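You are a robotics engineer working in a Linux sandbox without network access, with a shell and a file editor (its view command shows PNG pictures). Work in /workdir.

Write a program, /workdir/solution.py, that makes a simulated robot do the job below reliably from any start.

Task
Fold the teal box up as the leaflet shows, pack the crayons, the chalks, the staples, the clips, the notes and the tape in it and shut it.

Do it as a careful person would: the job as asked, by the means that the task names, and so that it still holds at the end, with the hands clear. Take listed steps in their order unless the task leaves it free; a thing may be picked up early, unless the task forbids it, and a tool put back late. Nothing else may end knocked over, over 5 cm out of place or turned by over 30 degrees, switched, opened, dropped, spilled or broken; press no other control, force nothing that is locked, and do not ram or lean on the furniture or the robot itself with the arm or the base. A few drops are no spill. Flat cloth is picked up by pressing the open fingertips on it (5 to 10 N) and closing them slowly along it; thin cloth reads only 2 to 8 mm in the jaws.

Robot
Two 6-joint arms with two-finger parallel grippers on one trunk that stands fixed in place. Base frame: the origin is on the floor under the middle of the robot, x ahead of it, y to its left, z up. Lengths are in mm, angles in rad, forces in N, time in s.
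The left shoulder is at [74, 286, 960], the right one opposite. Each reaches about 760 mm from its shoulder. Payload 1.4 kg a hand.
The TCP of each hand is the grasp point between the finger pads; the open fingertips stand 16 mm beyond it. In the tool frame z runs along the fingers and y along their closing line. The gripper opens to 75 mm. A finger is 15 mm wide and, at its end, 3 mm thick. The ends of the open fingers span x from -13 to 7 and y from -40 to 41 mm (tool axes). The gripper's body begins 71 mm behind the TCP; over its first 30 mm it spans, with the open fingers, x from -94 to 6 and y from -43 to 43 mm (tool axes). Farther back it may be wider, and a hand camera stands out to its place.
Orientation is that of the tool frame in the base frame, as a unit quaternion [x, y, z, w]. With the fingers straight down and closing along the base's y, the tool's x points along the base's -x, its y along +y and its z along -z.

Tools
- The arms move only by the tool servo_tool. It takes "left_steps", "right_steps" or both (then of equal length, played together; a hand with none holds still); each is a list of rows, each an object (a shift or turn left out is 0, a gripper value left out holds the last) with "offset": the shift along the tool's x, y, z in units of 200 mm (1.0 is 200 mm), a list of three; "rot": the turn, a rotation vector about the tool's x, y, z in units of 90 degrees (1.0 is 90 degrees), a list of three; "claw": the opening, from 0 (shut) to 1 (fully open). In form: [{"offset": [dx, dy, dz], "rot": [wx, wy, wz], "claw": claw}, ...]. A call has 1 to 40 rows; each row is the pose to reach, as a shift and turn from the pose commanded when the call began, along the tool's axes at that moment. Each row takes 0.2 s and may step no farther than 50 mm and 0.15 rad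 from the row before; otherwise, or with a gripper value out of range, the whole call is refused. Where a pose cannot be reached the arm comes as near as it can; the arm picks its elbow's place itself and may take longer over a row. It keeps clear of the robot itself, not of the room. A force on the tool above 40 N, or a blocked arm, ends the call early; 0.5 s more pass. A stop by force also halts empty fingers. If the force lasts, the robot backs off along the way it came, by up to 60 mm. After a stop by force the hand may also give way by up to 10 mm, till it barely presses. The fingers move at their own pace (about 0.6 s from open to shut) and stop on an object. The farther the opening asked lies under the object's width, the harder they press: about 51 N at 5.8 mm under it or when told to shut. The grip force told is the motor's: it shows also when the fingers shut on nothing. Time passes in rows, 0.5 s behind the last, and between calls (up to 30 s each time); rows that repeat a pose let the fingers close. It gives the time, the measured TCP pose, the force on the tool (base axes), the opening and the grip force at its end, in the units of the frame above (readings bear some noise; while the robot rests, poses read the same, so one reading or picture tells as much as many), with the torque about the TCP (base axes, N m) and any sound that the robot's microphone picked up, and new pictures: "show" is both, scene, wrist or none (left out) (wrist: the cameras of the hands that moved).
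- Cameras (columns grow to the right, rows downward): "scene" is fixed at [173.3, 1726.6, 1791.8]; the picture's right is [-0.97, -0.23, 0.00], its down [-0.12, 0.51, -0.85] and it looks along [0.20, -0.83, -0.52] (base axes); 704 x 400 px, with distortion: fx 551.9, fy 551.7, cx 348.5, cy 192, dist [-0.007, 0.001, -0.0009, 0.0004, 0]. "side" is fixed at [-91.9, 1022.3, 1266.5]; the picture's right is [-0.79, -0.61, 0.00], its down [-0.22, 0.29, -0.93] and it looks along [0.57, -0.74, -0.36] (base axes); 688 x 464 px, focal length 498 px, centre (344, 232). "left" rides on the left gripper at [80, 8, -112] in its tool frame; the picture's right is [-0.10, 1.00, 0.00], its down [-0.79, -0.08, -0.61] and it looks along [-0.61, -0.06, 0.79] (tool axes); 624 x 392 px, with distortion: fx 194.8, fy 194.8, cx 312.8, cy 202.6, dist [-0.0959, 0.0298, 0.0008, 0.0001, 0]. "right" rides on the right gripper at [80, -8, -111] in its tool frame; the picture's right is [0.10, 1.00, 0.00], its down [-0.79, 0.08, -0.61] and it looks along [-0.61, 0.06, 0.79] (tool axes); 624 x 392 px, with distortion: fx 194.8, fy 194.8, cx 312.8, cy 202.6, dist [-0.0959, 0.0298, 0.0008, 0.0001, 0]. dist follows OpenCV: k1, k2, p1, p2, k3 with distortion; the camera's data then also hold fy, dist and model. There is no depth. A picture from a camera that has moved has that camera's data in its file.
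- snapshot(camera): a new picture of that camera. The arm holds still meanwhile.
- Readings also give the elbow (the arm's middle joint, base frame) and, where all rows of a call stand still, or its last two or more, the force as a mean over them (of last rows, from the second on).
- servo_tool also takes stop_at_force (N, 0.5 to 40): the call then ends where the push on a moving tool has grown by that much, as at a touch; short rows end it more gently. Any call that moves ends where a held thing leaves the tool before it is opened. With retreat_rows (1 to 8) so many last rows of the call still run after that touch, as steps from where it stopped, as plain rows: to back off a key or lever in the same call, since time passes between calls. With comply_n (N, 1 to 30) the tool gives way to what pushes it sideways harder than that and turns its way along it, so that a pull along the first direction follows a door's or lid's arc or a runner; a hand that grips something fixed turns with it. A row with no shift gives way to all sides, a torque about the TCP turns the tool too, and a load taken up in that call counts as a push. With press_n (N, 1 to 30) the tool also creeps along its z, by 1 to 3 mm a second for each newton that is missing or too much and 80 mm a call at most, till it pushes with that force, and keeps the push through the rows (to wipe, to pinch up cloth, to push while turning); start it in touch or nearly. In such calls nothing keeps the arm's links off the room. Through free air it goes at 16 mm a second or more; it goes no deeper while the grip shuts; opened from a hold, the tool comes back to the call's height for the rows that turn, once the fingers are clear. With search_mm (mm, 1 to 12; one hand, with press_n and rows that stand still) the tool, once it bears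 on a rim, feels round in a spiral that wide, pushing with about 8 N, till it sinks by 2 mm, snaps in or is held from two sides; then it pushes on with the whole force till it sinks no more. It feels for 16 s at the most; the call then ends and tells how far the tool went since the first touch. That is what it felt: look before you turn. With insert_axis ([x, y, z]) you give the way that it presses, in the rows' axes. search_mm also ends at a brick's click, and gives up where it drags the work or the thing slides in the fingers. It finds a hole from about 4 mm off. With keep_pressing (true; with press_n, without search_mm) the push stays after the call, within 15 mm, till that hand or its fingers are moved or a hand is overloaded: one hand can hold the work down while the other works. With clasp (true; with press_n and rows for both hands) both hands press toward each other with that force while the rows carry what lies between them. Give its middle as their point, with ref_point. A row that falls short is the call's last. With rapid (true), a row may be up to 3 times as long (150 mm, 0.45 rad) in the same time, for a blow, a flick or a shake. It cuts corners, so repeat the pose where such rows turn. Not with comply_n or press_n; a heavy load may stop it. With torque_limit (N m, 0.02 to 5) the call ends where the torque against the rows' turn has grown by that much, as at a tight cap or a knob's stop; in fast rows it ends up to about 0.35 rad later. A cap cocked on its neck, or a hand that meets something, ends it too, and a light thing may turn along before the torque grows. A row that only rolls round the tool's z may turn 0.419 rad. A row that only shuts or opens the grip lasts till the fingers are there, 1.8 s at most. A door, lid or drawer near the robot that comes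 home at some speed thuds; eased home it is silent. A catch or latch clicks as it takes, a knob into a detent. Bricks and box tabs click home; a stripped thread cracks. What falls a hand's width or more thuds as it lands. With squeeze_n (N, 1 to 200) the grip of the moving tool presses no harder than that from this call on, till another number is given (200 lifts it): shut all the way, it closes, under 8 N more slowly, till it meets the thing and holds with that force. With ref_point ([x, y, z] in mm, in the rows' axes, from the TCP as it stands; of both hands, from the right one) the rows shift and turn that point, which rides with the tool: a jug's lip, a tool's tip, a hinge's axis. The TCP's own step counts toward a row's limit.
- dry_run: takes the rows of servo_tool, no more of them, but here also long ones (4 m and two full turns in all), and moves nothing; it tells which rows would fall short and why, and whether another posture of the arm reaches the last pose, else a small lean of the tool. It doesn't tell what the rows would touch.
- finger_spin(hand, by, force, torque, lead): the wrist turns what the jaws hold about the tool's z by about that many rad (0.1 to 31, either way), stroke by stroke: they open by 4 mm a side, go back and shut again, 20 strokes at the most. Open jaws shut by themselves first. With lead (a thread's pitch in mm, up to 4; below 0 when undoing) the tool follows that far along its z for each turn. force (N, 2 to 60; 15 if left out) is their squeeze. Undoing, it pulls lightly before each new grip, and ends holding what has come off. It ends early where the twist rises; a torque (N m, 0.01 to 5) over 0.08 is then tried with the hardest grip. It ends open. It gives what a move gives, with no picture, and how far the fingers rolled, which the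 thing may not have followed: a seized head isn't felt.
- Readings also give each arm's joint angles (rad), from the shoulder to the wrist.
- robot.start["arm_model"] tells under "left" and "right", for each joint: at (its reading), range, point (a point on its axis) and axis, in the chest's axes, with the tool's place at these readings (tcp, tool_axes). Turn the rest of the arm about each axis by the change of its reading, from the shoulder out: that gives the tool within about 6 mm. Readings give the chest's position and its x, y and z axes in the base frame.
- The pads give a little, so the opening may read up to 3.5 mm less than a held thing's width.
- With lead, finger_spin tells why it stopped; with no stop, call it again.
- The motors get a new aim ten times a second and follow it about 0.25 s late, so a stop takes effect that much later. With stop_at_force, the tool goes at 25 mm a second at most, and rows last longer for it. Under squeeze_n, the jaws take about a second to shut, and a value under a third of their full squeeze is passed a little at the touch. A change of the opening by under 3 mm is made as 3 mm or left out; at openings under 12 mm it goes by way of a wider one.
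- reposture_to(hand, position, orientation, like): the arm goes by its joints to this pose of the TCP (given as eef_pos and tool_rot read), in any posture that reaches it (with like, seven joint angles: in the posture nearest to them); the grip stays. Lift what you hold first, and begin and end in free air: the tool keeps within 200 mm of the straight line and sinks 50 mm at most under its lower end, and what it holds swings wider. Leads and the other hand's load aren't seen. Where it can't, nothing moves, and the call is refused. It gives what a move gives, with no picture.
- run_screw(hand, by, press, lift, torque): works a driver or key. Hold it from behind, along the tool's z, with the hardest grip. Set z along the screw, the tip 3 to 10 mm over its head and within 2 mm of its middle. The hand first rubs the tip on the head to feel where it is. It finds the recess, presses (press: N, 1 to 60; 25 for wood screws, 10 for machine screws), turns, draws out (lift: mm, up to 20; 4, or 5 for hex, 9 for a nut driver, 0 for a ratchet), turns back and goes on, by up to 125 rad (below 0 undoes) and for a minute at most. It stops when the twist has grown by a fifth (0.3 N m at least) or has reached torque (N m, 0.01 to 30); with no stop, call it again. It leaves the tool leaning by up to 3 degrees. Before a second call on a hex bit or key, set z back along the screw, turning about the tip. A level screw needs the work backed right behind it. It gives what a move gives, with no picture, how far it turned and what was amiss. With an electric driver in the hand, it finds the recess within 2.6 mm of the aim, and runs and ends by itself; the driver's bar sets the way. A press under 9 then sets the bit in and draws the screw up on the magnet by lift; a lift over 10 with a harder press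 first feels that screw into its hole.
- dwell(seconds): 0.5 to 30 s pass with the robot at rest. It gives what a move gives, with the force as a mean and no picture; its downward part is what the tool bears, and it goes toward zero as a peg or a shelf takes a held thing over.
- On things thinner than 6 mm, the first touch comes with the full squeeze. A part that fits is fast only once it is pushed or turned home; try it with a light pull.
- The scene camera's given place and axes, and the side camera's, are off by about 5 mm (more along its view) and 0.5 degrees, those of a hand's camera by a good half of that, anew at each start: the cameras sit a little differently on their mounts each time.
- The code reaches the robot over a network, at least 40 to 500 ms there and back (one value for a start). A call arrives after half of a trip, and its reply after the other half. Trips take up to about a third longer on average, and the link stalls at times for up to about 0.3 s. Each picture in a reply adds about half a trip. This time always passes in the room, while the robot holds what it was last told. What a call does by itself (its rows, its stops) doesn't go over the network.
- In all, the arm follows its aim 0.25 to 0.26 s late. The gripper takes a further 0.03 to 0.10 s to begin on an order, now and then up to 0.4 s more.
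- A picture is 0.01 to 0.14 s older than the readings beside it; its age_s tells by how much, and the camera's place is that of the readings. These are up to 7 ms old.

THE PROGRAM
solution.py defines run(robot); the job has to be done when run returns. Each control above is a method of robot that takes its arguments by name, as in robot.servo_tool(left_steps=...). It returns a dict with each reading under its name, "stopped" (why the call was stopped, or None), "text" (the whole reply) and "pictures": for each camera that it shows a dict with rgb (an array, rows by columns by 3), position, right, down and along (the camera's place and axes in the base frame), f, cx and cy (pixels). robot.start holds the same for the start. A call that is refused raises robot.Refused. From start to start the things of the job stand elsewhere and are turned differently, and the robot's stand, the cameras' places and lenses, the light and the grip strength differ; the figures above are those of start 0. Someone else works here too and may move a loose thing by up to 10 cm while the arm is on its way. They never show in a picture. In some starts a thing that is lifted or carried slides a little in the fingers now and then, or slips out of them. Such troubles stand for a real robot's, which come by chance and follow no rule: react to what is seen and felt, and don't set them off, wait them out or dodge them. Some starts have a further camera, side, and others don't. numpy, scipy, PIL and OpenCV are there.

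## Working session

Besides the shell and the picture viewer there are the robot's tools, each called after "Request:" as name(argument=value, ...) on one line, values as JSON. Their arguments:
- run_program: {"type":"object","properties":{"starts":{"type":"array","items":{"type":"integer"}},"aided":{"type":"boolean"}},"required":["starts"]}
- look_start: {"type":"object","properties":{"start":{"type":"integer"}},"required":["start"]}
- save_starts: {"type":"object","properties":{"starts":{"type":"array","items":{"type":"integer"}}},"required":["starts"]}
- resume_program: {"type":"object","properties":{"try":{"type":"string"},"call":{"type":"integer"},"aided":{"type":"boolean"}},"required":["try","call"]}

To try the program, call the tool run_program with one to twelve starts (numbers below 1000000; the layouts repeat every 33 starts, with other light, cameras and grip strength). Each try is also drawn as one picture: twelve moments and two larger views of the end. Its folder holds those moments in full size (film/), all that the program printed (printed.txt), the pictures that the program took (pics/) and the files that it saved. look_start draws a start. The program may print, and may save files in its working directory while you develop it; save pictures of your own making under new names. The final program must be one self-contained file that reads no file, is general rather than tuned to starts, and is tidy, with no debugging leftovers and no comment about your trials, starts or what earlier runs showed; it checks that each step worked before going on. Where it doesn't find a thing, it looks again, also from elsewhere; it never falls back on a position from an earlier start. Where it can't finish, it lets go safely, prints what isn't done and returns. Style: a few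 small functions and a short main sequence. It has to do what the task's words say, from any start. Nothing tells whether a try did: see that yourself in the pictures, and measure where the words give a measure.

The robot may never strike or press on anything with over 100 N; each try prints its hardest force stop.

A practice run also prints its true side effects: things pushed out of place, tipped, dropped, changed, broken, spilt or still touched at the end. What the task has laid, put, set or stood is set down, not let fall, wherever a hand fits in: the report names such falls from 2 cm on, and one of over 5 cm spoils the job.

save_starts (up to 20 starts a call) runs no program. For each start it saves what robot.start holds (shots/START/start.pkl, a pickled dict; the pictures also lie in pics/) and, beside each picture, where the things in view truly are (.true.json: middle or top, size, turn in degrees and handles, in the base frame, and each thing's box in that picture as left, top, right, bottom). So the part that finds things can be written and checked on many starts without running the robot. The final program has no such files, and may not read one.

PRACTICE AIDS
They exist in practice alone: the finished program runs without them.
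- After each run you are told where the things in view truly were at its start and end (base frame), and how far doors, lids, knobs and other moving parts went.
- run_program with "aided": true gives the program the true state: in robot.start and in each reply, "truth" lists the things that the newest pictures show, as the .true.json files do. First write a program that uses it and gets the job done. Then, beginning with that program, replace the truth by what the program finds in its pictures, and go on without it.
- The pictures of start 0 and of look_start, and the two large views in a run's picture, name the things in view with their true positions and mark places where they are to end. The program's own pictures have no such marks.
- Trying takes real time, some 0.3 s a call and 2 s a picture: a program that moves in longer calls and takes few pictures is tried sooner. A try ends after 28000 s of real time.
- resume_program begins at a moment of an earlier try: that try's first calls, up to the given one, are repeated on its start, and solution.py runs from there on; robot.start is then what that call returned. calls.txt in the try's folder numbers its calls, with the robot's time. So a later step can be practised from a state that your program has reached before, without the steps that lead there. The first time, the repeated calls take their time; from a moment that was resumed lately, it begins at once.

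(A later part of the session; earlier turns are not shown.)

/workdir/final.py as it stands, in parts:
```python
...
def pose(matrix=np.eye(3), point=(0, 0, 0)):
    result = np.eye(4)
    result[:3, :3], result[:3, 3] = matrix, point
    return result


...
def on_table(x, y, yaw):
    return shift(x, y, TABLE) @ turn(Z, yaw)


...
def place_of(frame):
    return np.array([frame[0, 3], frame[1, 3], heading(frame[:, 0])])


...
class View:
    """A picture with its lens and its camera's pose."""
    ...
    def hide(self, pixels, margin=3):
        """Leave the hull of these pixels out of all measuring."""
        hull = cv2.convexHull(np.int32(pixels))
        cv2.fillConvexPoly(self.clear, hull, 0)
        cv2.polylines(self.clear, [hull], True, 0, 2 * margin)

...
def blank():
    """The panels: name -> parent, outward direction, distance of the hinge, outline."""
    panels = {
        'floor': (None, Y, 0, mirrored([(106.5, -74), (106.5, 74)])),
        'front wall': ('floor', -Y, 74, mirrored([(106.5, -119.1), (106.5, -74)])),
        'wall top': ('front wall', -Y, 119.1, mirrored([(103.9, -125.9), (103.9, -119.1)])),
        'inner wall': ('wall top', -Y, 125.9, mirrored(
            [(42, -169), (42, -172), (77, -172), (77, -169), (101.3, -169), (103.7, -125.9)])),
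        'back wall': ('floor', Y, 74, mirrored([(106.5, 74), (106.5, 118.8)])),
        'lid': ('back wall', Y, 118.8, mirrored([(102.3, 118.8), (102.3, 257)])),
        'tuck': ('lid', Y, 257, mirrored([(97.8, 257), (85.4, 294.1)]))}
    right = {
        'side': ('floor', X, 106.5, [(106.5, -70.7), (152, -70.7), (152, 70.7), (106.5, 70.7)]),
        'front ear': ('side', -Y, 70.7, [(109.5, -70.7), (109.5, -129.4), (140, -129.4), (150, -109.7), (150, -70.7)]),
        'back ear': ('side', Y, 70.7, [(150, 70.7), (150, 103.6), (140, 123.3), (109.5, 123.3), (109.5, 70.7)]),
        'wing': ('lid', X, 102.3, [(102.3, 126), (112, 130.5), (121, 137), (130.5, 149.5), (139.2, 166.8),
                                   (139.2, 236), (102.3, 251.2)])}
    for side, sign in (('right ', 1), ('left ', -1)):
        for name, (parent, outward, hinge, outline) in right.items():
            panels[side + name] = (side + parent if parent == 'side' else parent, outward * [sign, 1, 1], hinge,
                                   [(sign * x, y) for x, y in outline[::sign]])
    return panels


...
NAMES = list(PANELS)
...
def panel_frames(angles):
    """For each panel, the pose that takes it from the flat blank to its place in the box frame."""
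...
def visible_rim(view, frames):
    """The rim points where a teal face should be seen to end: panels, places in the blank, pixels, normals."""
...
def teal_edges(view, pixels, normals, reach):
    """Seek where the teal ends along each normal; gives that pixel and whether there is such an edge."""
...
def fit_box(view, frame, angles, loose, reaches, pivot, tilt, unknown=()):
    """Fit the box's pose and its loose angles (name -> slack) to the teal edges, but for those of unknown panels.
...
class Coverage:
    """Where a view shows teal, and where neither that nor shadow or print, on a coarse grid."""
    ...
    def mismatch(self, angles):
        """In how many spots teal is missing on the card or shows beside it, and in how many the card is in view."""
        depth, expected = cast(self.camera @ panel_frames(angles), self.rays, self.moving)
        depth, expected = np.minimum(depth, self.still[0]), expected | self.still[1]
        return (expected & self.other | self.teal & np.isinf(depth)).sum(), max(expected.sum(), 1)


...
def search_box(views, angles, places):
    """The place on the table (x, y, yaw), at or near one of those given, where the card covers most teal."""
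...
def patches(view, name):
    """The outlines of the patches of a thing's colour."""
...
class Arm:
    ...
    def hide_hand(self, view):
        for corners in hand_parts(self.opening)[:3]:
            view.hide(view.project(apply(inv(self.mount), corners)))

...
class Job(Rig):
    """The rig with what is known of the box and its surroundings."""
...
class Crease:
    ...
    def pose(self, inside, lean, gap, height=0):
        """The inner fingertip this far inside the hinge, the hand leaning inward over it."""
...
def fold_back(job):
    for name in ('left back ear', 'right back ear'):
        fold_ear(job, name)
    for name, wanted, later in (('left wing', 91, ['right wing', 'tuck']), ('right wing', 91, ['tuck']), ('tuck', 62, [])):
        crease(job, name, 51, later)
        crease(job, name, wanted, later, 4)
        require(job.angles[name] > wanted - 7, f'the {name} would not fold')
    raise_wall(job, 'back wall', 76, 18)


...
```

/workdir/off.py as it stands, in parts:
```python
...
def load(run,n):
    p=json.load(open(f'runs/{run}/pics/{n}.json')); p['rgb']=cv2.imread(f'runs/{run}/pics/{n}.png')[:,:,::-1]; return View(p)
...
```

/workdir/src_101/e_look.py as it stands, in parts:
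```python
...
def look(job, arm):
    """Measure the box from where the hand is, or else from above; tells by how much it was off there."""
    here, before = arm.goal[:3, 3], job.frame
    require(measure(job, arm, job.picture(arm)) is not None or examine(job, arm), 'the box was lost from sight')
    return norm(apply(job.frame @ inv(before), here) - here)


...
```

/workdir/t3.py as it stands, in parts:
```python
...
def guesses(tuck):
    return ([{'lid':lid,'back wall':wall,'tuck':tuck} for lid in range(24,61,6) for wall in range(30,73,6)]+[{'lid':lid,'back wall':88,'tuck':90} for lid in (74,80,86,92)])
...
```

View /workdir/v/b158.png

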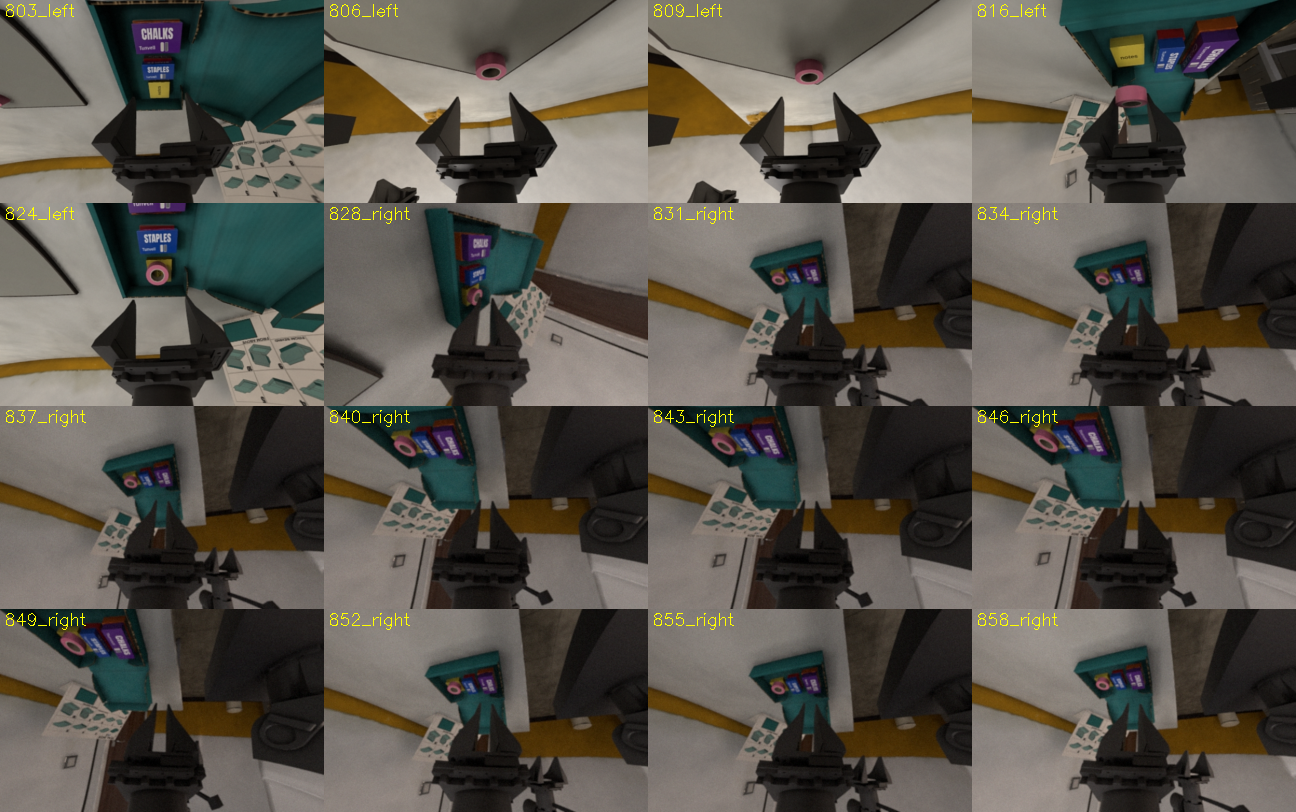

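View /workdir/v/b135.png

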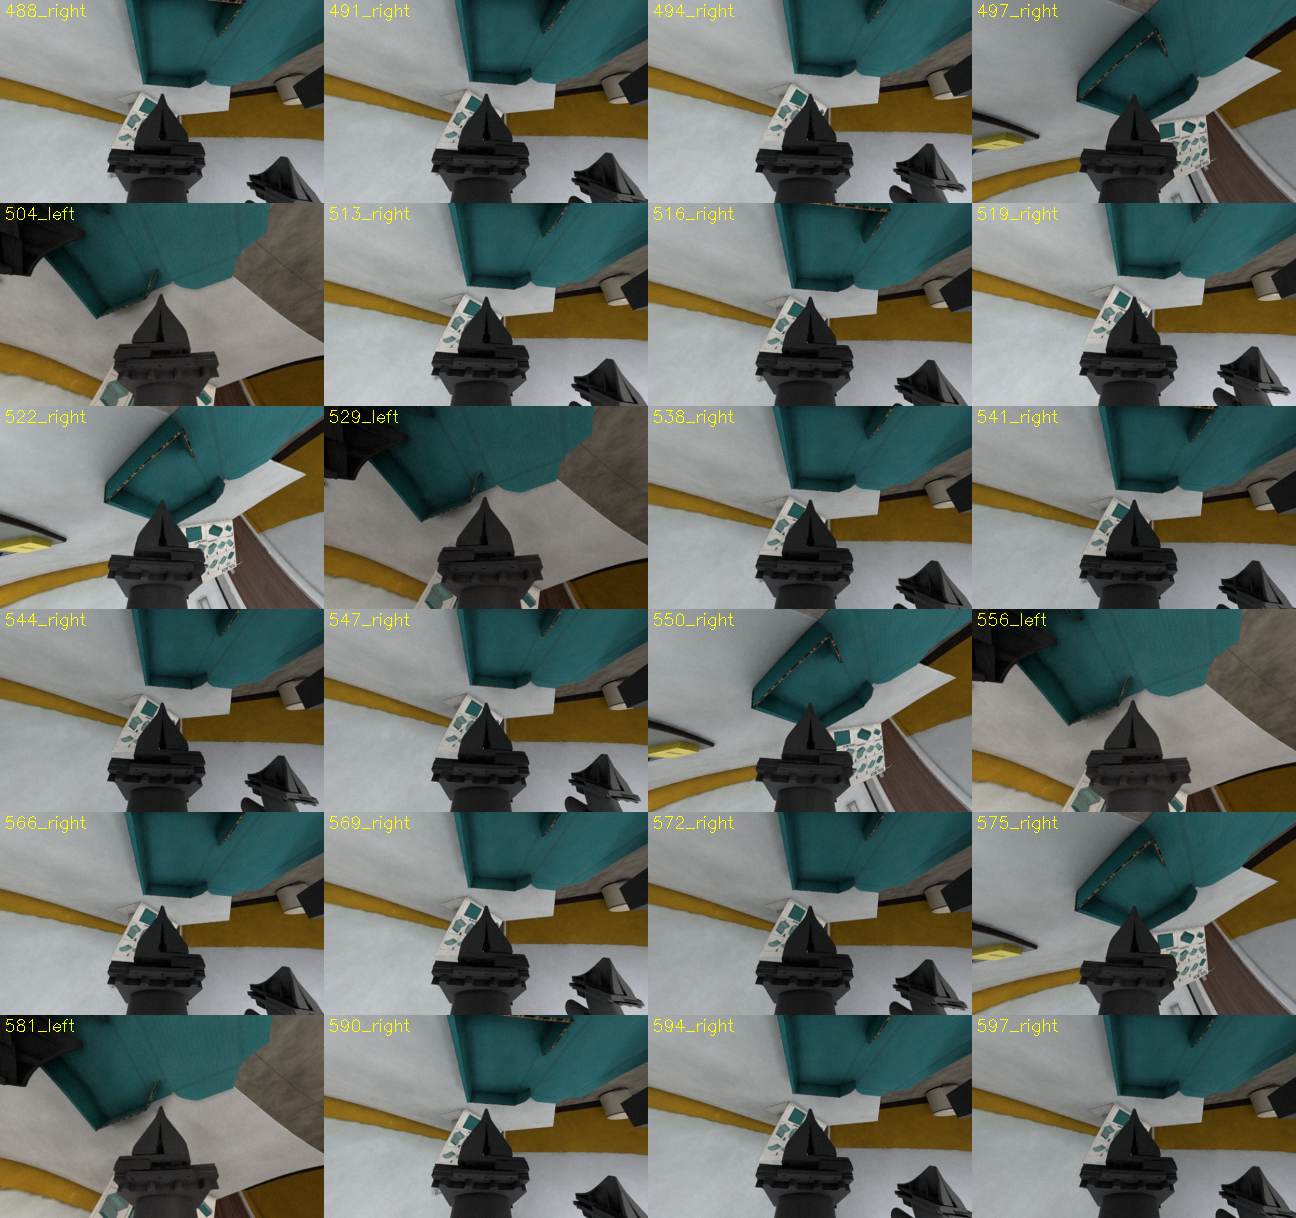

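```bash
cd /workdir; grep -n "class View" -A62 final.py; grep -n "def fit_box" -A50 final.py; grep -n "class Coverage" -A42 final.py; grep -n "def view(" -A22 final.py; grep -n "def picture" -A16 final.py; cat runs/101_start158/pics/831_right.json | head -c 900
```

```text
107:class View:
108-    """A picture with its lens and its camera's pose."""
109-
110-    def __init__(self, picture):
111-        axes = np.array([picture['right'], picture['down'], picture['along']], float).T
112-        self.pose = pose(Rotation.from_matrix(axes).as_matrix(), picture['position'])
113-        self.focal = np.array([picture['f'], picture.get('fy', picture['f'])])
114-        self.centre = np.array([picture['cx'], picture['cy']])
115-        self.dist = np.array(picture.get('dist', np.zeros(5)), float)
116-        self.rgb = cv2.GaussianBlur(np.asarray(picture['rgb'], np.float32), (0, 0), 0.8)
117-        red, green, blue = cv2.split(self.rgb)
118-        self.tint = green - red
119-        self.purity = self.tint / (green + red + 8)
120-        self.teal = (self.purity > 0.22) & (blue > 0.65 * green) & (blue < 1.45 * green)
121-        self.clear = np.pad(np.ones(np.subtract(self.teal.shape, 6), np.uint8), 3)
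122-        bright = self.rgb.max(2)
123-        grey = np.ptp(self.rgb, axis=2) <= 0.2 * bright
124-        white = np.median(self.rgb[grey & (bright >= np.percentile(bright[grey], 70))], 0)
125-        self.hue, self.colour, self.value = cv2.split(cv2.cvtColor(self.rgb / white, cv2.COLOR_RGB2HSV))
126-
127-    def project(self, points):
128-        """Pixels of points given in the camera's frame."""
129-        flat = np.clip(points[..., :2] / np.maximum(points[..., 2:], 1e-3), -3, 3)
130-        x, y = flat[..., 0], flat[..., 1]
131-        k1, k2, p1, p2, k3 = self.dist
132-        r = x * x + y * y
133-        gain = 1 + r * (k1 + r * (k2 + r * k3))
134-        bent = [x * gain + 2 * p1 * x * y + p2 * (r + 2 * x * x), y * gain + 2 * p2 * x * y + p1 * (r + 2 * y * y)]
135-        return np.stack(bent, -1) * self.focal + self.centre
136-
137-    def rays(self, pixels):
138-        flat = ((np.asarray(pixels, float) - self.centre) / self.focal).reshape(-1, 1, 2)
139-        flat = cv2.undistortPointsIter(flat, np.eye(3), self.dist, None, None, (cv2.TERM_CRITERIA_COUNT, 12, 0))[:, 0]
140-        return np.c_[flat, np.ones(len(flat))]
141-
142-    def on_plane(self, pixels, height):
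143-        """Where the pixels' rays meet a level plane."""
144-        rays = self.rays(pixels) @ self.pose[:3, :3].T
145-        return self.pose[:3, 3] + rays * ((height - self.pose[2, 3]) / np.minimum(rays[:, 2:], -1e-3))
146-
147-    def hide(self, pixels, margin=3):
148-        """Leave the hull of these pixels out of all measuring."""
149-        hull = cv2.convexHull(np.int32(pixels))
150-        cv2.fillConvexPoly(self.clear, hull, 0)
151-        cv2.polylines(self.clear, [hull], True, 0, 2 * margin)
152-
153-    def outline(self, points, along, outward):
154-        """Pixels of outline points and the outward normals there."""
155-        pixels = self.project(points)
156-        normals = unit(self.project(points + along) - pixels)[:, ::-1] * [1, -1]
157-        return pixels, normals * np.sign(((self.project(points + outward) - pixels) * normals).sum(1))[:, None]
158-
159-
160-def sample(image, pixels, order=1):
161-    return map_coordinates(image, [pixels[..., 1], pixels[..., 0]], order=order, output=np.float32)
162-
163-
164-def find_edges(image, pixels, normals, reach, gate=None):
165-    """Seek along each normal where the image falls most steeply; give that pixel and the fall."""
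166-    steps = np.arange(-reach - 1, reach + 1.01, 0.5)
167-    spots = pixels[:, None] + normals[:, None] * steps[:, None]
168-    fall = sample(image, spots - normals[:, None]) - sample(image, spots + normals[:, None])
169-    allowed = 1 if gate is None else gate(spots - 2 * normals[:, None], spots + 2 * normals[:, None])
319:def fit_box(view, frame, angles, loose, reaches, pivot, tilt, unknown=()):
320-    """Fit the box's pose and its loose angles (name -> slack) to the teal edges, but for those of unknown panels.
321-
322-    Gives the pose, the angles, the spreads of the unknowns and the share of the expected edges that was found.
323-    """
324-    def state(x):
325-        moved = frame @ shift(*(pivot + x[3:6])) @ pose(rot(np.radians(x[:3]))) @ shift(*-pivot)
326-        return moved, {**angles, **{name: angles[name] + change for name, change in zip(loose, x[6:])}}
327-
328-    def frames_of(x):
329-        moved, bent = state(x)
330-        return inv(view.pose) @ moved @ panel_frames(bent)
331-
332-    slack = np.r_[tilt, tilt, 10, 30, 30, 5 * tilt, list(loose.values())]
333-    x, spread, share = 0 * slack, slack, 0
334-    for reach in reaches:
335-        panels, flat, pixels, normals = visible_rim(view, frames_of(x))
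336-        edges, good = teal_edges(view, pixels, normals, reach)
337-        good &= ~np.isin(panels, borne_by(unknown))
338-        if good.sum() < 25:
339-            return frame, angles, slack, 0
340-
341-        def misses(x):
342-            return ((view.project(carried(frames_of(x)[panels], flat)) - edges) * normals).sum(1)[good]
343-
344-        x, spread = settle(misses, x, slack, reach / 4)
345-        share = (abs(misses(x)) < 1.2).sum() / len(good)
346-    return *state(x), spread, share
347-
348-
349-class Coverage:
350-    """Where a view shows teal, and where neither that nor shadow or print, on a coarse grid."""
351-
352-    def __init__(self, view, frame, angles, moving=()):
353-        pixels = np.argwhere(view.clear[::4, ::4])[:, ::-1] * 4
354-        bright = np.uint8(~view.teal & (view.value > 0.16)) * view.clear
355-        _, parts, stats, _ = cv2.connectedComponentsWithStats(cv2.morphologyEx(bright, cv2.MORPH_OPEN, np.ones((9, 9))))
356-        other = (parts > 0) & (stats[parts, cv2.CC_STAT_AREA] > 3000)
357-        self.teal, self.other = view.teal[pixels[:, 1], pixels[:, 0]], other[pixels[:, 1], pixels[:, 0]]
358-        self.teal &= (abs(apply(inv(frame), view.on_plane(pixels, TABLE)) - Y * 60) < [190, 270, 50]).all(1)
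359-        self.rays, self.camera, self.moving = view.rays(pixels), inv(view.pose) @ frame, borne_by(moving)
360-        self.still = cast(self.camera @ panel_frames(angles), self.rays, np.setdiff1d(range(len(NAMES)), self.moving))
361-
362-    def mismatch(self, angles):
363-        """In how many spots teal is missing on the card or shows beside it, and in how many the card is in view."""
364-        depth, expected = cast(self.camera @ panel_frames(angles), self.rays, self.moving)
365-        depth, expected = np.minimum(depth, self.still[0]), expected | self.still[1]
366-        return (expected & self.other | self.teal & np.isinf(depth)).sum(), max(expected.sum(), 1)
367-
368-
369-def evidence(view, frame, angles, guesses):
349:class Coverage:
350-    """Where a view shows teal, and where neither that nor shadow or print, on a coarse grid."""
351-
352-    def __init__(self, view, frame, angles, moving=()):
353-        pixels = np.argwhere(view.clear[::4, ::4])[:, ::-1] * 4
354-        bright = np.uint8(~view.teal & (view.value > 0.16)) * view.clear
355-        _, parts, stats, _ = cv2.connectedComponentsWithStats(cv2.morphologyEx(bright, cv2.MORPH_OPEN, np.ones((9, 9))))
356-        other = (parts > 0) & (stats[parts, cv2.CC_STAT_AREA] > 3000)
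357-        self.teal, self.other = view.teal[pixels[:, 1], pixels[:, 0]], other[pixels[:, 1], pixels[:, 0]]
358-        self.teal &= (abs(apply(inv(frame), view.on_plane(pixels, TABLE)) - Y * 60) < [190, 270, 50]).all(1)
359-        self.rays, self.camera, self.moving = view.rays(pixels), inv(view.pose) @ frame, borne_by(moving)
360-        self.still = cast(self.camera @ panel_frames(angles), self.rays, np.setdiff1d(range(len(NAMES)), self.moving))
361-
362-    def mismatch(self, angles):
363-        """In how many spots teal is missing on the card or shows beside it, and in how many the card is in view."""
364-        depth, expected = cast(self.camera @ panel_frames(angles), self.rays, self.moving)
365-        depth, expected = np.minimum(depth, self.still[0]), expected | self.still[1]
366-        return (expected & self.other | self.teal & np.isinf(depth)).sum(), max(expected.sum(), 1)
367-
368-
369-def evidence(view, frame, angles, guesses):
370-    """How well a picture bears out each of these guesses at some of the angles."""
371-    coverage, scores = Coverage(view, frame, angles, guesses[0]), []
372-    for guess in guesses:
373-        found = teal_edges(view, *visible_rim(view, coverage.camera @ panel_frames({**angles, **guess}))[2:], 2.5)[1]
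374-        scores.append(found.sum() - 0.6 * (~found).sum() - 0.25 * coverage.mismatch({**angles, **guess})[0])
375-    return np.array(scores)
376-
377-
378-def search_box(views, angles, places):
379-    """The place on the table (x, y, yaw), at or near one of those given, where the card covers most teal."""
380-    rows, columns = np.mgrid[20:2000:56, 20:1300:56].reshape(2, -1)
381-    owner = PANEL_MAP[rows, columns]
382-    flat = np.c_[columns / 4 - 162, rows / 4 - 190, 0 * rows + CARD / 2][owner < 255]
383-    points = carried(panel_frames(angles)[owner[owner < 255]], flat)
384-    maps = [cv2.GaussianBlur(np.float32(view.teal * 1.3 - 0.3) * view.clear, (0, 0), 2) for view in views]
385-
386-    def cover(place):
387-        return sum(sample(image, view.project(apply(inv(view.pose) @ on_table(*place), points))).mean()
388-                   for view, image in zip(views, maps)) / len(views)
389-
390-    tries = [minimize(lambda place: -cover(place), start, method='Nelder-Mead',
391-                      options={'initial_simplex': start + np.vstack([np.zeros(3), np.diag([20, 20, 10])]),
649:    def view(self, picture):
650-        """The hand camera's picture, placed by the corrected kinematics and with the robot itself masked."""
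651-        view = View(picture)
652-        view.pose = self.tip() @ self.mount
653-        self.hide_hand(view)
654-        pixels = np.argwhere(view.clear[::8, ::8])[:, ::-1] * 8
655-        for height in (level for level in PLATFORM_LEVELS if level < view.pose[2, 3]):
656-            for x, y in pixels[view.on_plane(pixels, height)[:, 0] < PLATFORM_FRONT]:
657-                view.clear[max(y - 6, 0):y + 7, max(x - 6, 0):x + 7] = 0
658-        return view
659-
660-    def fit_mount(self, views):
661-        """Correct the camera's place on the hand by where the open fingers show in these pictures."""
662-        dark = -np.mean([view.rgb.max(2) for view in views], 0)
663-        corners = FINGER_OUTLINE + Y * self.opening / 2
664-        pieces = [(a + (b - a) * part, unit(b - a)) for a, b in zip(corners, corners[1:])
665-                  for part in (np.linspace(0.15, 0.85, 6) if norm(b - a) > 5 else [0.5])]
666-        points, along = (np.vstack([part, part * [1, -1, 1]]) for part in map(np.array, zip(*pieces)))
667-        points, along, change = apply(inv(self.mount), points), along @ self.mount[:3, :3], np.zeros(3)
668-        outward = np.cross(unit(points), along) * np.repeat([-1, 1], len(pieces))[:, None]
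669-        for reach in (12, 8, 4, 2):
670-            pixels, normals = views[0].outline(points - change, along, outward)
671-            edges, fall = find_edges(dark, pixels, normals, reach)
739:    def picture(self, arm):
740-        """What a hand's camera sees once the arm has come to rest."""
741-        self.wait(0.5)
742-        view, other = arm.view(self.robot.snapshot(camera=arm.name)['pictures'][arm.name]), self.other(arm)
743-        parts = [apply(other.tip(), corners) for corners in hand_parts(other.opening)]
744-        parts += [middle + max(radius, 40) * CUBE for middle, radius in zip(other.balls(other.read), RADII[:7])]
745-        for corners in (apply(inv(view.pose), corners) for corners in parts):
746-            if corners[:, 2].min() > 10:
747-                view.hide(view.project(corners))
748-        return view
749-
750-
751-# ---------------------------------------------------------------- looking at the box
752-
753-GLANCES = [(5, 0), (25, 0), (10, 60), (10, -60)]             # the hand's pitch and roll when it looks at the box
754-
755-
{"position": [263.5, 78.2, 1020.9], "right": [-0.9232, 0.3834, 0.0279], "down": [0.1715, 0.3455, 0.9226], "along": [0.3441, 0.8564, -0.3847], "f": 194.8, "cx": 312.8, "cy": 202.6, "fy": 194.8, "dist": [-0.0959, 0.0298, 0.0008, 0.0001, 0], "model": "radial", "age_s": 0.039}
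```

```bash
cd /workdir; cat src/h_tray.py | sed -n 1,78p; grep -n "def work_on" -A28 final.py; grep -n "def review" -A22 final.py; grep -n "def choose_pair" -A25 final.py; grep -n "def arrange" -A32 final.py
```

```text
# ---------------------------------------------------------------- ears and walls

# How far an ear is bent, and where it should rest: clear of the rising wall and, in front, beyond the slot in the floor.
SWEPT = {'front': (164, 96), 'back': (157, 78)}
FINGERTIPS = np.array([(x, y, z) for xs, half, z in (((-7, 5), 3, 0), ((-28, 5), 8.7, -30)) for x in xs for y in (-half, half)])


def floor_points(rows):
    return np.array([(x, y, CARD) for x in (-55, 0, 55) for y in rows])


def behind_ear(job, name, yaw, angle):
    """The pose in which the shut fingertips touch the back of an ear at this angle, leaning so that they alone do."""
    side, outward = PANELS[name][:2]
    ear = job.panel(name, {name: angle, side: 90})
    ahead, hand = ear[:3, 2], pointing((0, 0, 0), yaw)
    reaches = apply(hand, FINGERTIPS) @ ahead
    hand = turn(np.cross(ahead, Z), heading([30, reaches[4:].max() - reaches[:4].max() + 2])) @ hand
    corners = apply(hand, FINGERTIPS[:4])
    middle = corners.mean(0)
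    height = np.interp(angle, (0, 60), (8.5, 17)) + middle[2] - corners[:, 2].min()
    depth = ((corners - middle) @ ahead).max()
    return shift(*apply(ear, (106.5 + height) * PANELS[side][1] + 113 * outward - depth * Z) - middle) @ hand


def beside(job, name, yaw, distance):
    """The pose with the shut fingertips at this distance outside the side that bears an ear."""
    spot, (side, outward) = behind_ear(job, name, yaw, 0), PANELS[name][:2]
    return shift(*distance * PANELS[side][1] - 70 * outward + (33 - spot[2, 3]) * Z) @ spot


def ear_ways(job, name):
    """Hands for sweeping an ear.  They must touch it low down at first, or the side leans over and the ear jams."""
    yaws = range(0, 360, 20)
    angles = (-68, -20, 30, 90, SWEPT[name.split()[1]][0])
    poses = np.array([[behind_ear(job, name, yaw, angle) for angle in angles] + [beside(job, name, yaw, 15)] for yaw in yaws])
    free = clearance(poses[:, :-1], 0, job.raised([name])).min(1)
    penalties = 60 * (1 + poses[:, :, 2, 2]).mean(1) + 2 * np.maximum(5 - free, 0)
    held = floor_points(-PANELS[name][1][1] * np.array([0, 42]))
    return Ways(yaws, poses, penalties, floor_points([-40, 40]), held=held, walls=job.raised()[::2])


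def right_side(job, arm, name, yaw):
    """Push the side that bears an ear upright again; one that leans outward would let the wall jam the ear."""
    side, outside = PANELS[name][0], beside(job, name, yaw, 18)
    job.move(arm, job.aims([shift(*18 * PANELS[side][1]) @ behind_ear(job, name, yaw, 0), outside]))
    job.move(arm, job.placed([Aim(beside(job, name, yaw, 0), 0, -4 * PANELS[side][1])] * 3), step=5)
    trace(job, arm, 'side')
    job.move(arm, job.aims([outside]), step=10)
    job.angles[side] = 91


def fold_ear(job, name):
    """Sweep an ear in with the shut fingertips, while the other hand holds the floor."""
    def sweep(yaw):
        start = job.angles[name]
        return [Aim(behind_ear(job, name, yaw, angle), 0,
                    job.panel(name, {name: angle})[:3, 2] * np.clip((angle - start) / 10, 0, 2.2))
                for angle in np.linspace(start - 24, most, 18)]

    def step():
        arrange(job, [ear_ways(job, name)], 25)
        arm, yaw = hold_floor(job, ear_ways(job, name), sweep, 70)
        aims = job.placed(sweep(yaw))
        job.move(arm, aims + aims[-1:] * 2, step=15)
        job.wait(3)
        trace(job, arm, f'ear {yaw} {job.local(arm)[:3, 2].round(1)} {job.local(arm)[:3, 0].round(1)}')
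        job.move(arm, job.aims([behind_ear(job, name, yaw, angle) for angle in range(130, 49, -20)]))
        if 'front' in name:
            right_side(job, arm, name, yaw)
        job.move(arm, [Aim(shift(0, 0, 70) @ arm.goal)])
        park(job, arm)
        lift_off(job, job.other(arm))

    most, wanted = SWEPT[name.split()[1]]
    work_on(job, name, wanted, step, 2)
    require(work_on(job, name, 66, step, 3), f'the {name} would not fold')

1307:def work_on(job, name, wanted, step, tries):
1308-    """Repeat a step till a panel rests at the wanted angle or beyond, looking after each time; tells whether it does."""
1309-    for _ in range(tries):
1310-        if job.angles[name] >= wanted:
1311-            break
1312-        attempt(job, step)
1313-        before = job.angles[name]
1314-        review(job, outcomes(job, name, *((-60, 108) if 'ear' in name else (max(before - 12, 0), min(before + 60, 108)))))
1315-    return job.angles[name] >= wanted
1316-
1317-
1318-# ---------------------------------------------------------------- creasing a flap with one hand
1319-
1320-LEAN, NIP = 50, 9
1321-
1322-
1323-class Crease:
1324-    """A way for the jaws to stand across a hinge: one finger on the flat card, the other beyond the flap's edge."""
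1325-
1326-    def __init__(self, name, along, flip, pitch):
1327-        _, self.outward, distance, outline = PANELS[name]
1328-        self.length = max(np.dot(outline, self.outward[:2])) - distance
1329-        self.force = 2.1 * np.ptp(np.dot(outline, np.cross(Z, self.outward)[:2])) / self.length
1330-        self.hinge = self.outward * distance + abs(np.cross(Z, self.outward)) * along
1331-        self.name, self.flip, self.pitch = name, flip, pitch
1332-
1333-    def pose(self, inside, lean, gap, height=0):
1334-        """The inner fingertip this far inside the hinge, the hand leaning inward over it."""
1335-        cos, sin = cos_sin(lean)
1297:def review(job, guesses, certain=True):
1298-    """Find out with the nearer hand's camera which guess at the box's angles is true; if one must be, the other helps."""
1299-    for arm in sorted(job.arms, key=lambda arm: norm(job.local(arm)[:3, 3]))[:1 + certain]:
1300-        attempt(job, park, job, job.other(arm))
1301-        if examine(job, arm, guesses, certain):
1302-            return True
1303-    require(not certain, 'the box was lost from sight')
1304-    return False
1305-
1306-
1307-def work_on(job, name, wanted, step, tries):
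1308-    """Repeat a step till a panel rests at the wanted angle or beyond, looking after each time; tells whether it does."""
1309-    for _ in range(tries):
1310-        if job.angles[name] >= wanted:
1311-            break
1312-        attempt(job, step)
1313-        before = job.angles[name]
1314-        review(job, outcomes(job, name, *((-60, 108) if 'ear' in name else (max(before - 12, 0), min(before + 60, 108)))))
1315-    return job.angles[name] >= wanted
1316-
1317-
1318-# ---------------------------------------------------------------- creasing a flap with one hand
1319-
1159:def choose_pair(job, ways):
1160-    """The best working arm and way for two hands, and the other hand's poses in the box frame; the worker is parked."""
1161-    frames, places = job.frame[None], [0] * len(ways.poses)
1162-    spots, extras = zip(*(holding(job, arm, ways, frames, places, job.frame @ ways.poses) for arm in job.arms))
1163-    table = costs(job, ways._replace(held=None), frames)[0, ..., None] + extras
1164-    arm, way, hold = np.unravel_index(table.argmin(), table.shape)
1165-    park(job, job.arms[arm])
1166-    return job.arms[arm], ways.options[way], inv(job.frame) @ spots[arm][0, hold]
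1167-
1168-
1169-def press(job, arm, spot, gap=None, force=HOLD):
1170-    """Come down gently on a spot of the box and bear on it."""
1171-    job.move(arm, job.aims([shift(0, 0, 13) @ spot], gap), squeeze_n=200)
1172-    job.move(arm, job.aims([shift(0, 0, -3) @ spot] * 2) + job.aims([spot], down=force), step=1.7)
1173-
1174-
1175-def hold_floor(job, ways, path, height, force=HOLD):
1176-    """Press the floor down with one hand and bring the other over the start of its path; gives that arm and its way."""
1177-    arm, option, (spot,) = choose_pair(job, ways)
1178-    hover(job, job.other(arm), spot, 0, 70)
1179-    press(job, job.other(arm), spot, 0, force)
1180-    start = path(option)[0]
1181-    job.travel(arm, job.frame @ shift(0, 0, height) @ start.pose, start.gap)
1182-    measure(job, arm, job.picture(arm))
1183-    return arm, option
1184-
1284:def arrange(job, steps, limit=18, urgent=1):
1285-    """Unless the urgent first of these steps go well where the box lies, slide it to where all of them go best."""
1286-    enough = limit
1287-    for _ in range(3):
1288-        here = max(costs(job, ways, job.frame[None]).min() for ways in steps[:urgent])
1289-        if here <= enough or max(map(job.angles.get, SIDES)) <= 50:
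1290-            return
1291-        carries, there = plan_carries(job, steps, limit, urgent)
1292-        for details in carries if there < here - 10 else ():
1293-            carry(job, *details)
1294-        enough = max(limit, there + 20)
1295-
1296-
1297-def review(job, guesses, certain=True):
1298-    """Find out with the nearer hand's camera which guess at the box's angles is true; if one must be, the other helps."""
1299-    for arm in sorted(job.arms, key=lambda arm: norm(job.local(arm)[:3, 3]))[:1 + certain]:
1300-        attempt(job, park, job, job.other(arm))
1301-        if examine(job, arm, guesses, certain):
1302-            return True
1303-    require(not certain, 'the box was lost from sight')
1304-    return False
1305-
1306-
1307-def work_on(job, name, wanted, step, tries):
1308-    """Repeat a step till a panel rests at the wanted angle or beyond, looking after each time; tells whether it does."""
1309-    for _ in range(tries):
1310-        if job.angles[name] >= wanted:
1311-            break
1312-        attempt(job, step)
1313-        before = job.angles[name]
1314-        review(job, outcomes(job, name, *((-60, 108) if 'ear' in name else (max(before - 12, 0), min(before + 60, 108)))))
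1315-    return job.angles[name] >= wanted
1316-
```

```bash
cd /workdir; export OMP_NUM_THREADS=1 OPENBLAS_NUM_THREADS=1; sed -n 500,530p final.py; grep -n "def hide_hand" -A14 final.py; ls shots | head -40 | tr '\n' ' '; 
cat > rp158.py <<'E'
import pickle, json, glob, numpy as np, cv2, sys
from final import *
start=pickle.load(open(sorted(glob.glob('shots/*/start.pkl'))[0],'rb'))
class R: pass
r=R(); r.start=start
job=Job(r); arm=job.right; arm.opening=15
print(NAMES)
ang=dict.fromkeys(NAMES,90.0); ang['floor']=0
for n in NAMES:
    if 'wing' in n: ang[n]=103
ang.update({'lid':0,'back wall':30,'tuck':68,'left back ear':91,'right back ear':95})
ims=[]
for k in (828,831,837,840,849,852):
    p=json.load(open(f'runs/101_start158/pics/{k}_right.json')); p['rgb']=cv2.imread(f'runs/101_start158/pics/{k}_right.png')[...,::-1]
    v=View(p); arm.hide_hand(v)
    hid=0
    for patch in (patch for name in THINGS for patch in patches(v,name)):
        v.hide(patch,4); hid+=1
    tip=v.pose@inv(arm.mount); frame=on_table(421,268,-8); pivot=(inv(frame)@tip)[:3,3]
    frame=on_table(*search_box([v],ang,np.array([421,268,-8])+np.array(list(itertools.product(range(-60,61,30),range(-60,61,30),(-12,0,12)))))[0])
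    loose={n:2 for n in NAMES if 4<abs(ang[n])!=90}
    f=fit_box(v,frame,ang,{},(24,16,8),pivot,3)[0]
    f,a,spread,share=fit_box(v,f,ang,loose,(8,6,4,2),pivot,3)
    wrong,seen=Coverage(v,f,a).mismatch(a)
    print(k,'share %.2f wrong %d seen %d spread'%(share,wrong,seen),spread[3:6].round(1),'limit',round(max(4,pivot[2]/30),1),'teal purity',np.percentile(v.purity[v.teal],[10,50,90]).round(2),hid, np.round(place_of(f)))
    im=np.clip(p['rgb'][...,::-1]*1.8,0,255).astype(np.uint8).copy(); im[v.clear==0]//=2
    im=cv2.resize(im,None,fx=2,fy=2,interpolation=cv2.INTER_CUBIC)
    pn,_,px,nm=visible_rim(v,inv(v.pose)@f@panel_frames(a)); good=teal_edges(v,px,nm,2)[1]
    for q,g in zip(px,good): cv2.circle(im,tuple(np.int32(q*2+.5).tolist()),2,(0,255,0) if g else (0,0,255),-1)
    ims.append(im[0:520,250:850])
cv2.imwrite('v/a.png',np.vstack([np.hstack(ims[:3]),np.hstack(ims[3:])]))
E
python3 rp158.py
```

```text
        chest = np.round(start['chest position'], -1)
        self.name = name
        self.axes, self.pivots = unit(np.array(model['axis'])[JOINTS]), np.array(model['point'])[JOINTS] + chest
        self.twists = [np.vstack([np.c_[np.cross(np.eye(3), axis), np.cross(pivot, axis)], np.zeros(4)])
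                       for axis, pivot in zip(self.axes, self.pivots)]
        self.sign = np.sign(self.axes[0, 2])
        self.rest = np.array(model['at'])[JOINTS]
        self.low, self.high = np.array(model['range'])[JOINTS].T
        tool = Rotation.from_matrix(np.array(model['tool_axes']).T).as_matrix()
        self.home = pose(tool, model['tcp'] + chest) @ shift(0, 0, FINGER_END)
        self.shoulder = np.r_[self.pivots[0, :2], self.pivots[1, 2]]
        outward = 50 * np.sign(self.shoulder[1])
        self.parked = pointing(self.shoulder + apply(turn(Z, outward), [235, 0, 10]), outward)
        self.offsets, self.middles = np.zeros(6), self.balls_at_rest()
        self.gap, self.most_give, self.margin, self.droop = JAWS, 92, 40, 0
        self.load = self.source = None                       # the thing last gripped, and the pose in which that was
        self.note(start)
        self.restart()
        self.lens = View(start['pictures'][name])
        self.mount = inv(self.command @ shift(0, 0, FINGER_END)) @ self.lens.pose
        self.hide_hand(self.lens)

    def balls_at_rest(self):
        """The middles of the balls of the forearm, the wrist and the hand at the start."""
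        slopes = np.degrees(np.cumsum(self.rest[1:4]) - [0, ELBOW_BEND, 0])
        base = shift(*self.shoulder) @ turn(Z, np.degrees(self.rest[0]) * self.sign) @ shift(20, 0, 0)
        ends = np.cumsum([turn(Y, slope)[:3, 2] * length for slope, length in zip(slopes, (UPPER_ARM, FOREARM, WRIST))], 0)
        frames = [base @ shift(*end) @ turn(Y, slope) for end, slope in zip(ends[1:], slopes[1:])] + [self.home]
        return [apply(frame, balls[:, :3]) for frame, balls in zip(frames, (FOREARM_BALLS, WRIST_BALLS, HAND_BALLS))]

    def note(self, reply):
645:    def hide_hand(self, view):
646-        for corners in hand_parts(self.opening)[:3]:
647-            view.hide(view.project(apply(inv(self.mount), corners)))
648-
649-    def view(self, picture):
650-        """The hand camera's picture, placed by the corrected kinematics and with the robot itself masked."""
651-        view = View(picture)
652-        view.pose = self.tip() @ self.mount
653-        self.hide_hand(view)
654-        pixels = np.argwhere(view.clear[::8, ::8])[:, ::-1] * 8
655-        for height in (level for level in PLATFORM_LEVELS if level < view.pose[2, 3]):
656-            for x, y in pixels[view.on_plane(pixels, height)[:, 0] < PLATFORM_FRONT]:
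657-                view.clear[max(y - 6, 0):y + 7, max(x - 6, 0):x + 7] = 0
658-        return view
659-
0 1 10 11 12 13 14 15 16 17 18 19 2 20 21 22 23 24 25 26 27 28 29 3 30 31 32 33 34 35 36 37 38 39 4 5 6 7 8 9 ['floor', 'front wall', 'wall top', 'inner wall', 'back wall', 'lid', 'tuck', 'right side', 'right front ear', 'right back ear', 'right wing', 'left side', 'left front ear', 'left back ear', 'left wing']
828 share 0.58 wrong 78 seen 1399 spread [0.7 1.  1.4] limit 4.4 teal purity [0.29 0.34 0.43] 9 [413. 277.  -6.]
831 share 0.74 wrong 29 seen 514 spread [2.7 3.2 2.4] limit 7.0 teal purity [0.28 0.33 0.4 ] 8 [414. 309. -10.]
837 share 0.74 wrong 33 seen 508 spread [2.9 3.3 2.5] limit 7.0 teal purity [0.28 0.34 0.41] 8 [415. 309. -11.]
840 share 0.78 wrong 33 seen 1279 spread [0.6 2.7 1.7] limit 7.0 teal purity [0.29 0.33 0.39] 9 [408. 307.  -7.]
849 share 0.80 wrong 36 seen 1193 spread [0.6 2.5 1.7] limit 6.9 teal purity [0.29 0.33 0.37] 9 [407. 308.  -7.]
852 share 0.57 wrong 33 seen 496 spread [2.5 3.  2.5] limit 6.6 teal purity [0.28 0.34 0.41] 7 [414. 305. -10.]
```

View /workdir/v/a.png

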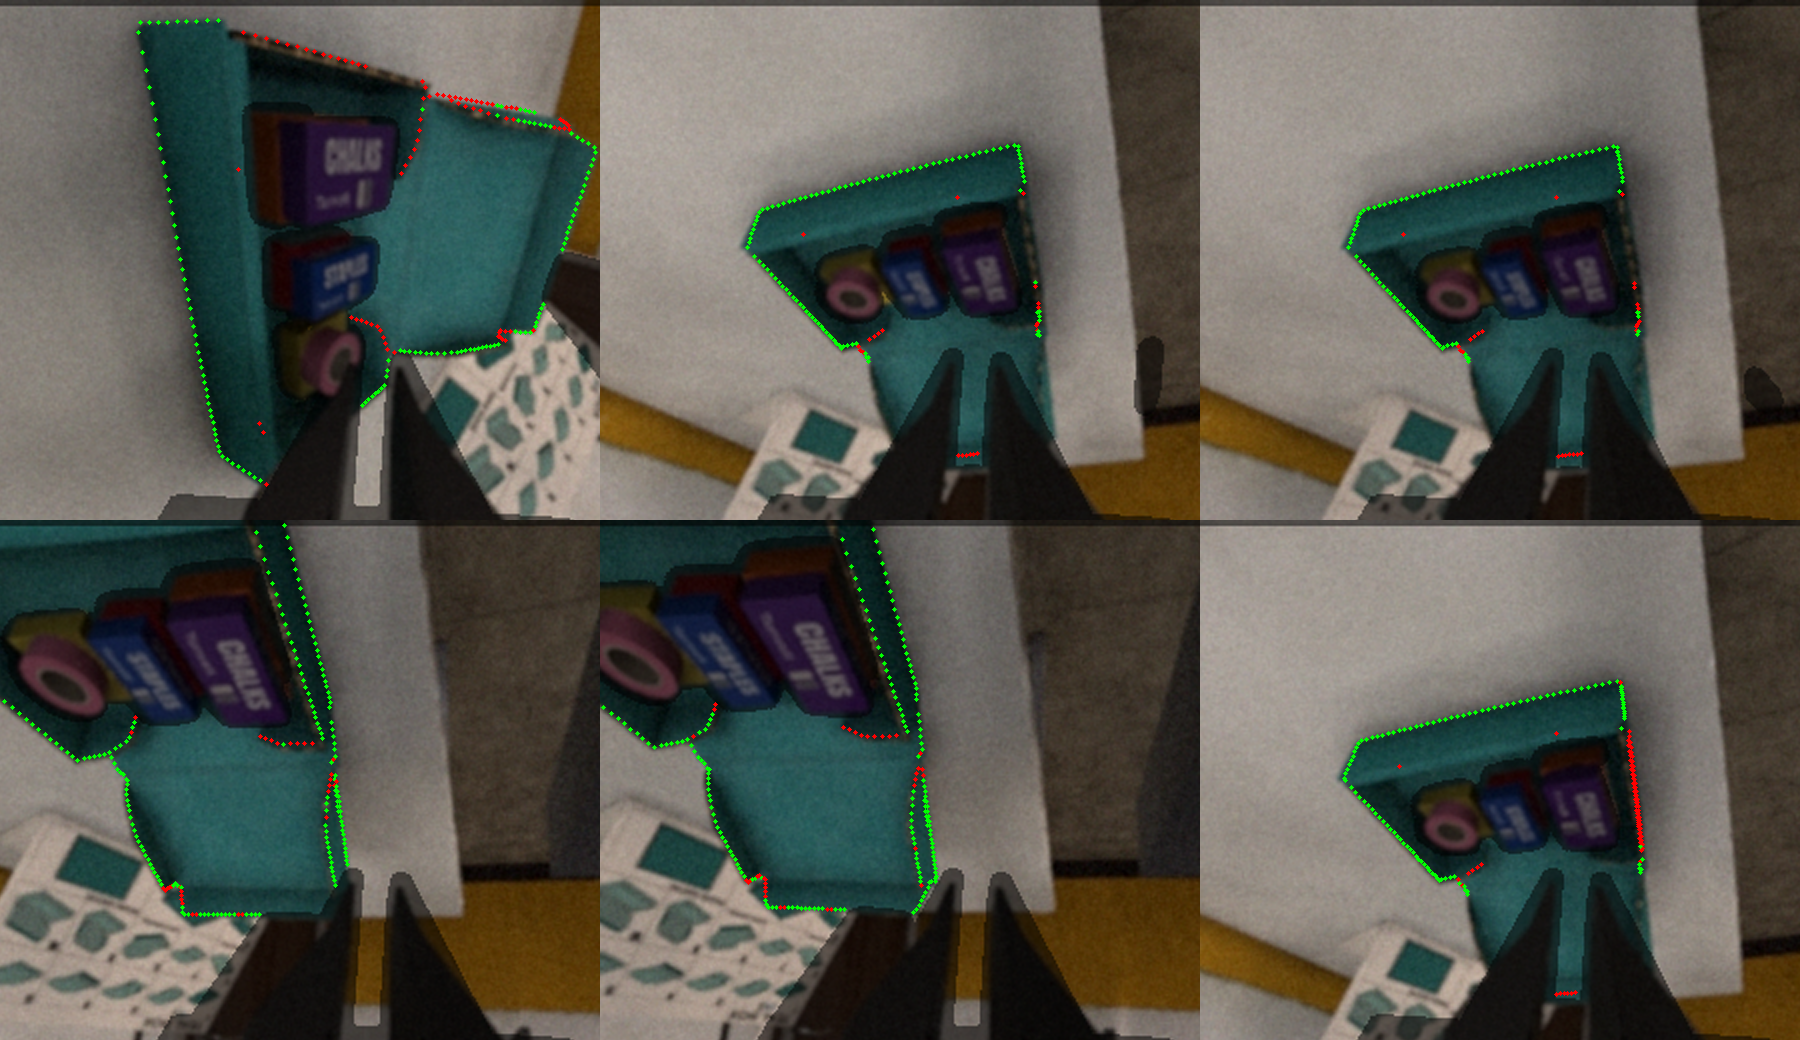

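```bash
cd /workdir; export OMP_NUM_THREADS=1 OPENBLAS_NUM_THREADS=1
cat > rp158b.py <<'E'
import pickle, json, glob, numpy as np, cv2, sys, itertools, importlib
M=importlib.import_module(sys.argv[1]); globals().update({k:v for k,v in vars(M).items() if not k.startswith('__')})
start=pickle.load(open(sorted(glob.glob('shots/*/start.pkl'))[0],'rb'))
class R: pass
r=R(); r.start=start
job=Job(r); arm=job.right; arm.opening=15
ang=dict.fromkeys(NAMES,90.0); ang.update({'floor':0,'left wing':103,'right wing':103,'lid':0,'back wall':30,'tuck':68,'left back ear':91,'right back ear':95})
true=on_table(421,268,-8); views=[]
for k in (828,831,834,837,840,843,846,849,852,855,858):
    p=json.load(open(f'runs/101_start158/pics/{k}_right.json')); p['rgb']=cv2.imread(f'runs/101_start158/pics/{k}_right.png')[...,::-1]
    v=View(p); arm.hide_hand(v)
    for patch in (patch for name in THINGS for patch in patches(v,name)): v.hide(patch,4)
    pivot=(inv(true)@v.pose@inv(arm.mount))[:3,3]
    f=on_table(*search_box([v],ang,np.array([421,268,-8])+np.array(list(itertools.product(range(-60,61,30),range(-60,61,30),(-12,0,12)))))[0])
    f=fit_box(v,f,ang,{},(24,16,8,4),pivot,3)[0]
    w=View(p); arm.hide_hand(w); w.pose=true@inv(f)@v.pose; views.append((k,w))
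job.frame,job.angles=true,dict(ang); it=iter(views); cur=[None]
def picture(a):
    cur[0]=next(it); return cur[0][1]
job.picture=picture; job.travel=lambda *a:None; M.viewpoint=lambda *a:None
job.local=lambda a: inv(job.frame)@cur[0][1].pose@inv(arm.mount)
m0=M.measure
def measure(job,arm,view,guesses=({},),*a,**k):
    out=m0(job,arm,view,guesses,*a,**k); print(cur[0][0],list(guesses[0]),'accepted' if out is not None else 'rejected'); return out
M.measure=measure
try: print('look ->',M.look(job,arm), np.round(place_of(job.frame)), {k:round(float(v)) for k,v in job.angles.items()})
except (M.Failed,StopIteration) as e: print('FAILED',repr(e))
E
python3 rp158b.py final_101
```

```text
828 [] rejected
831 [] rejected
834 [] rejected
837 [] rejected
840 ['tuck'] accepted
843 ['tuck'] accepted
846 ['tuck'] accepted
849 ['tuck'] accepted
852 [] rejected
855 [] rejected
858 [] rejected
FAILED Failed('the box was lost from sight')
```

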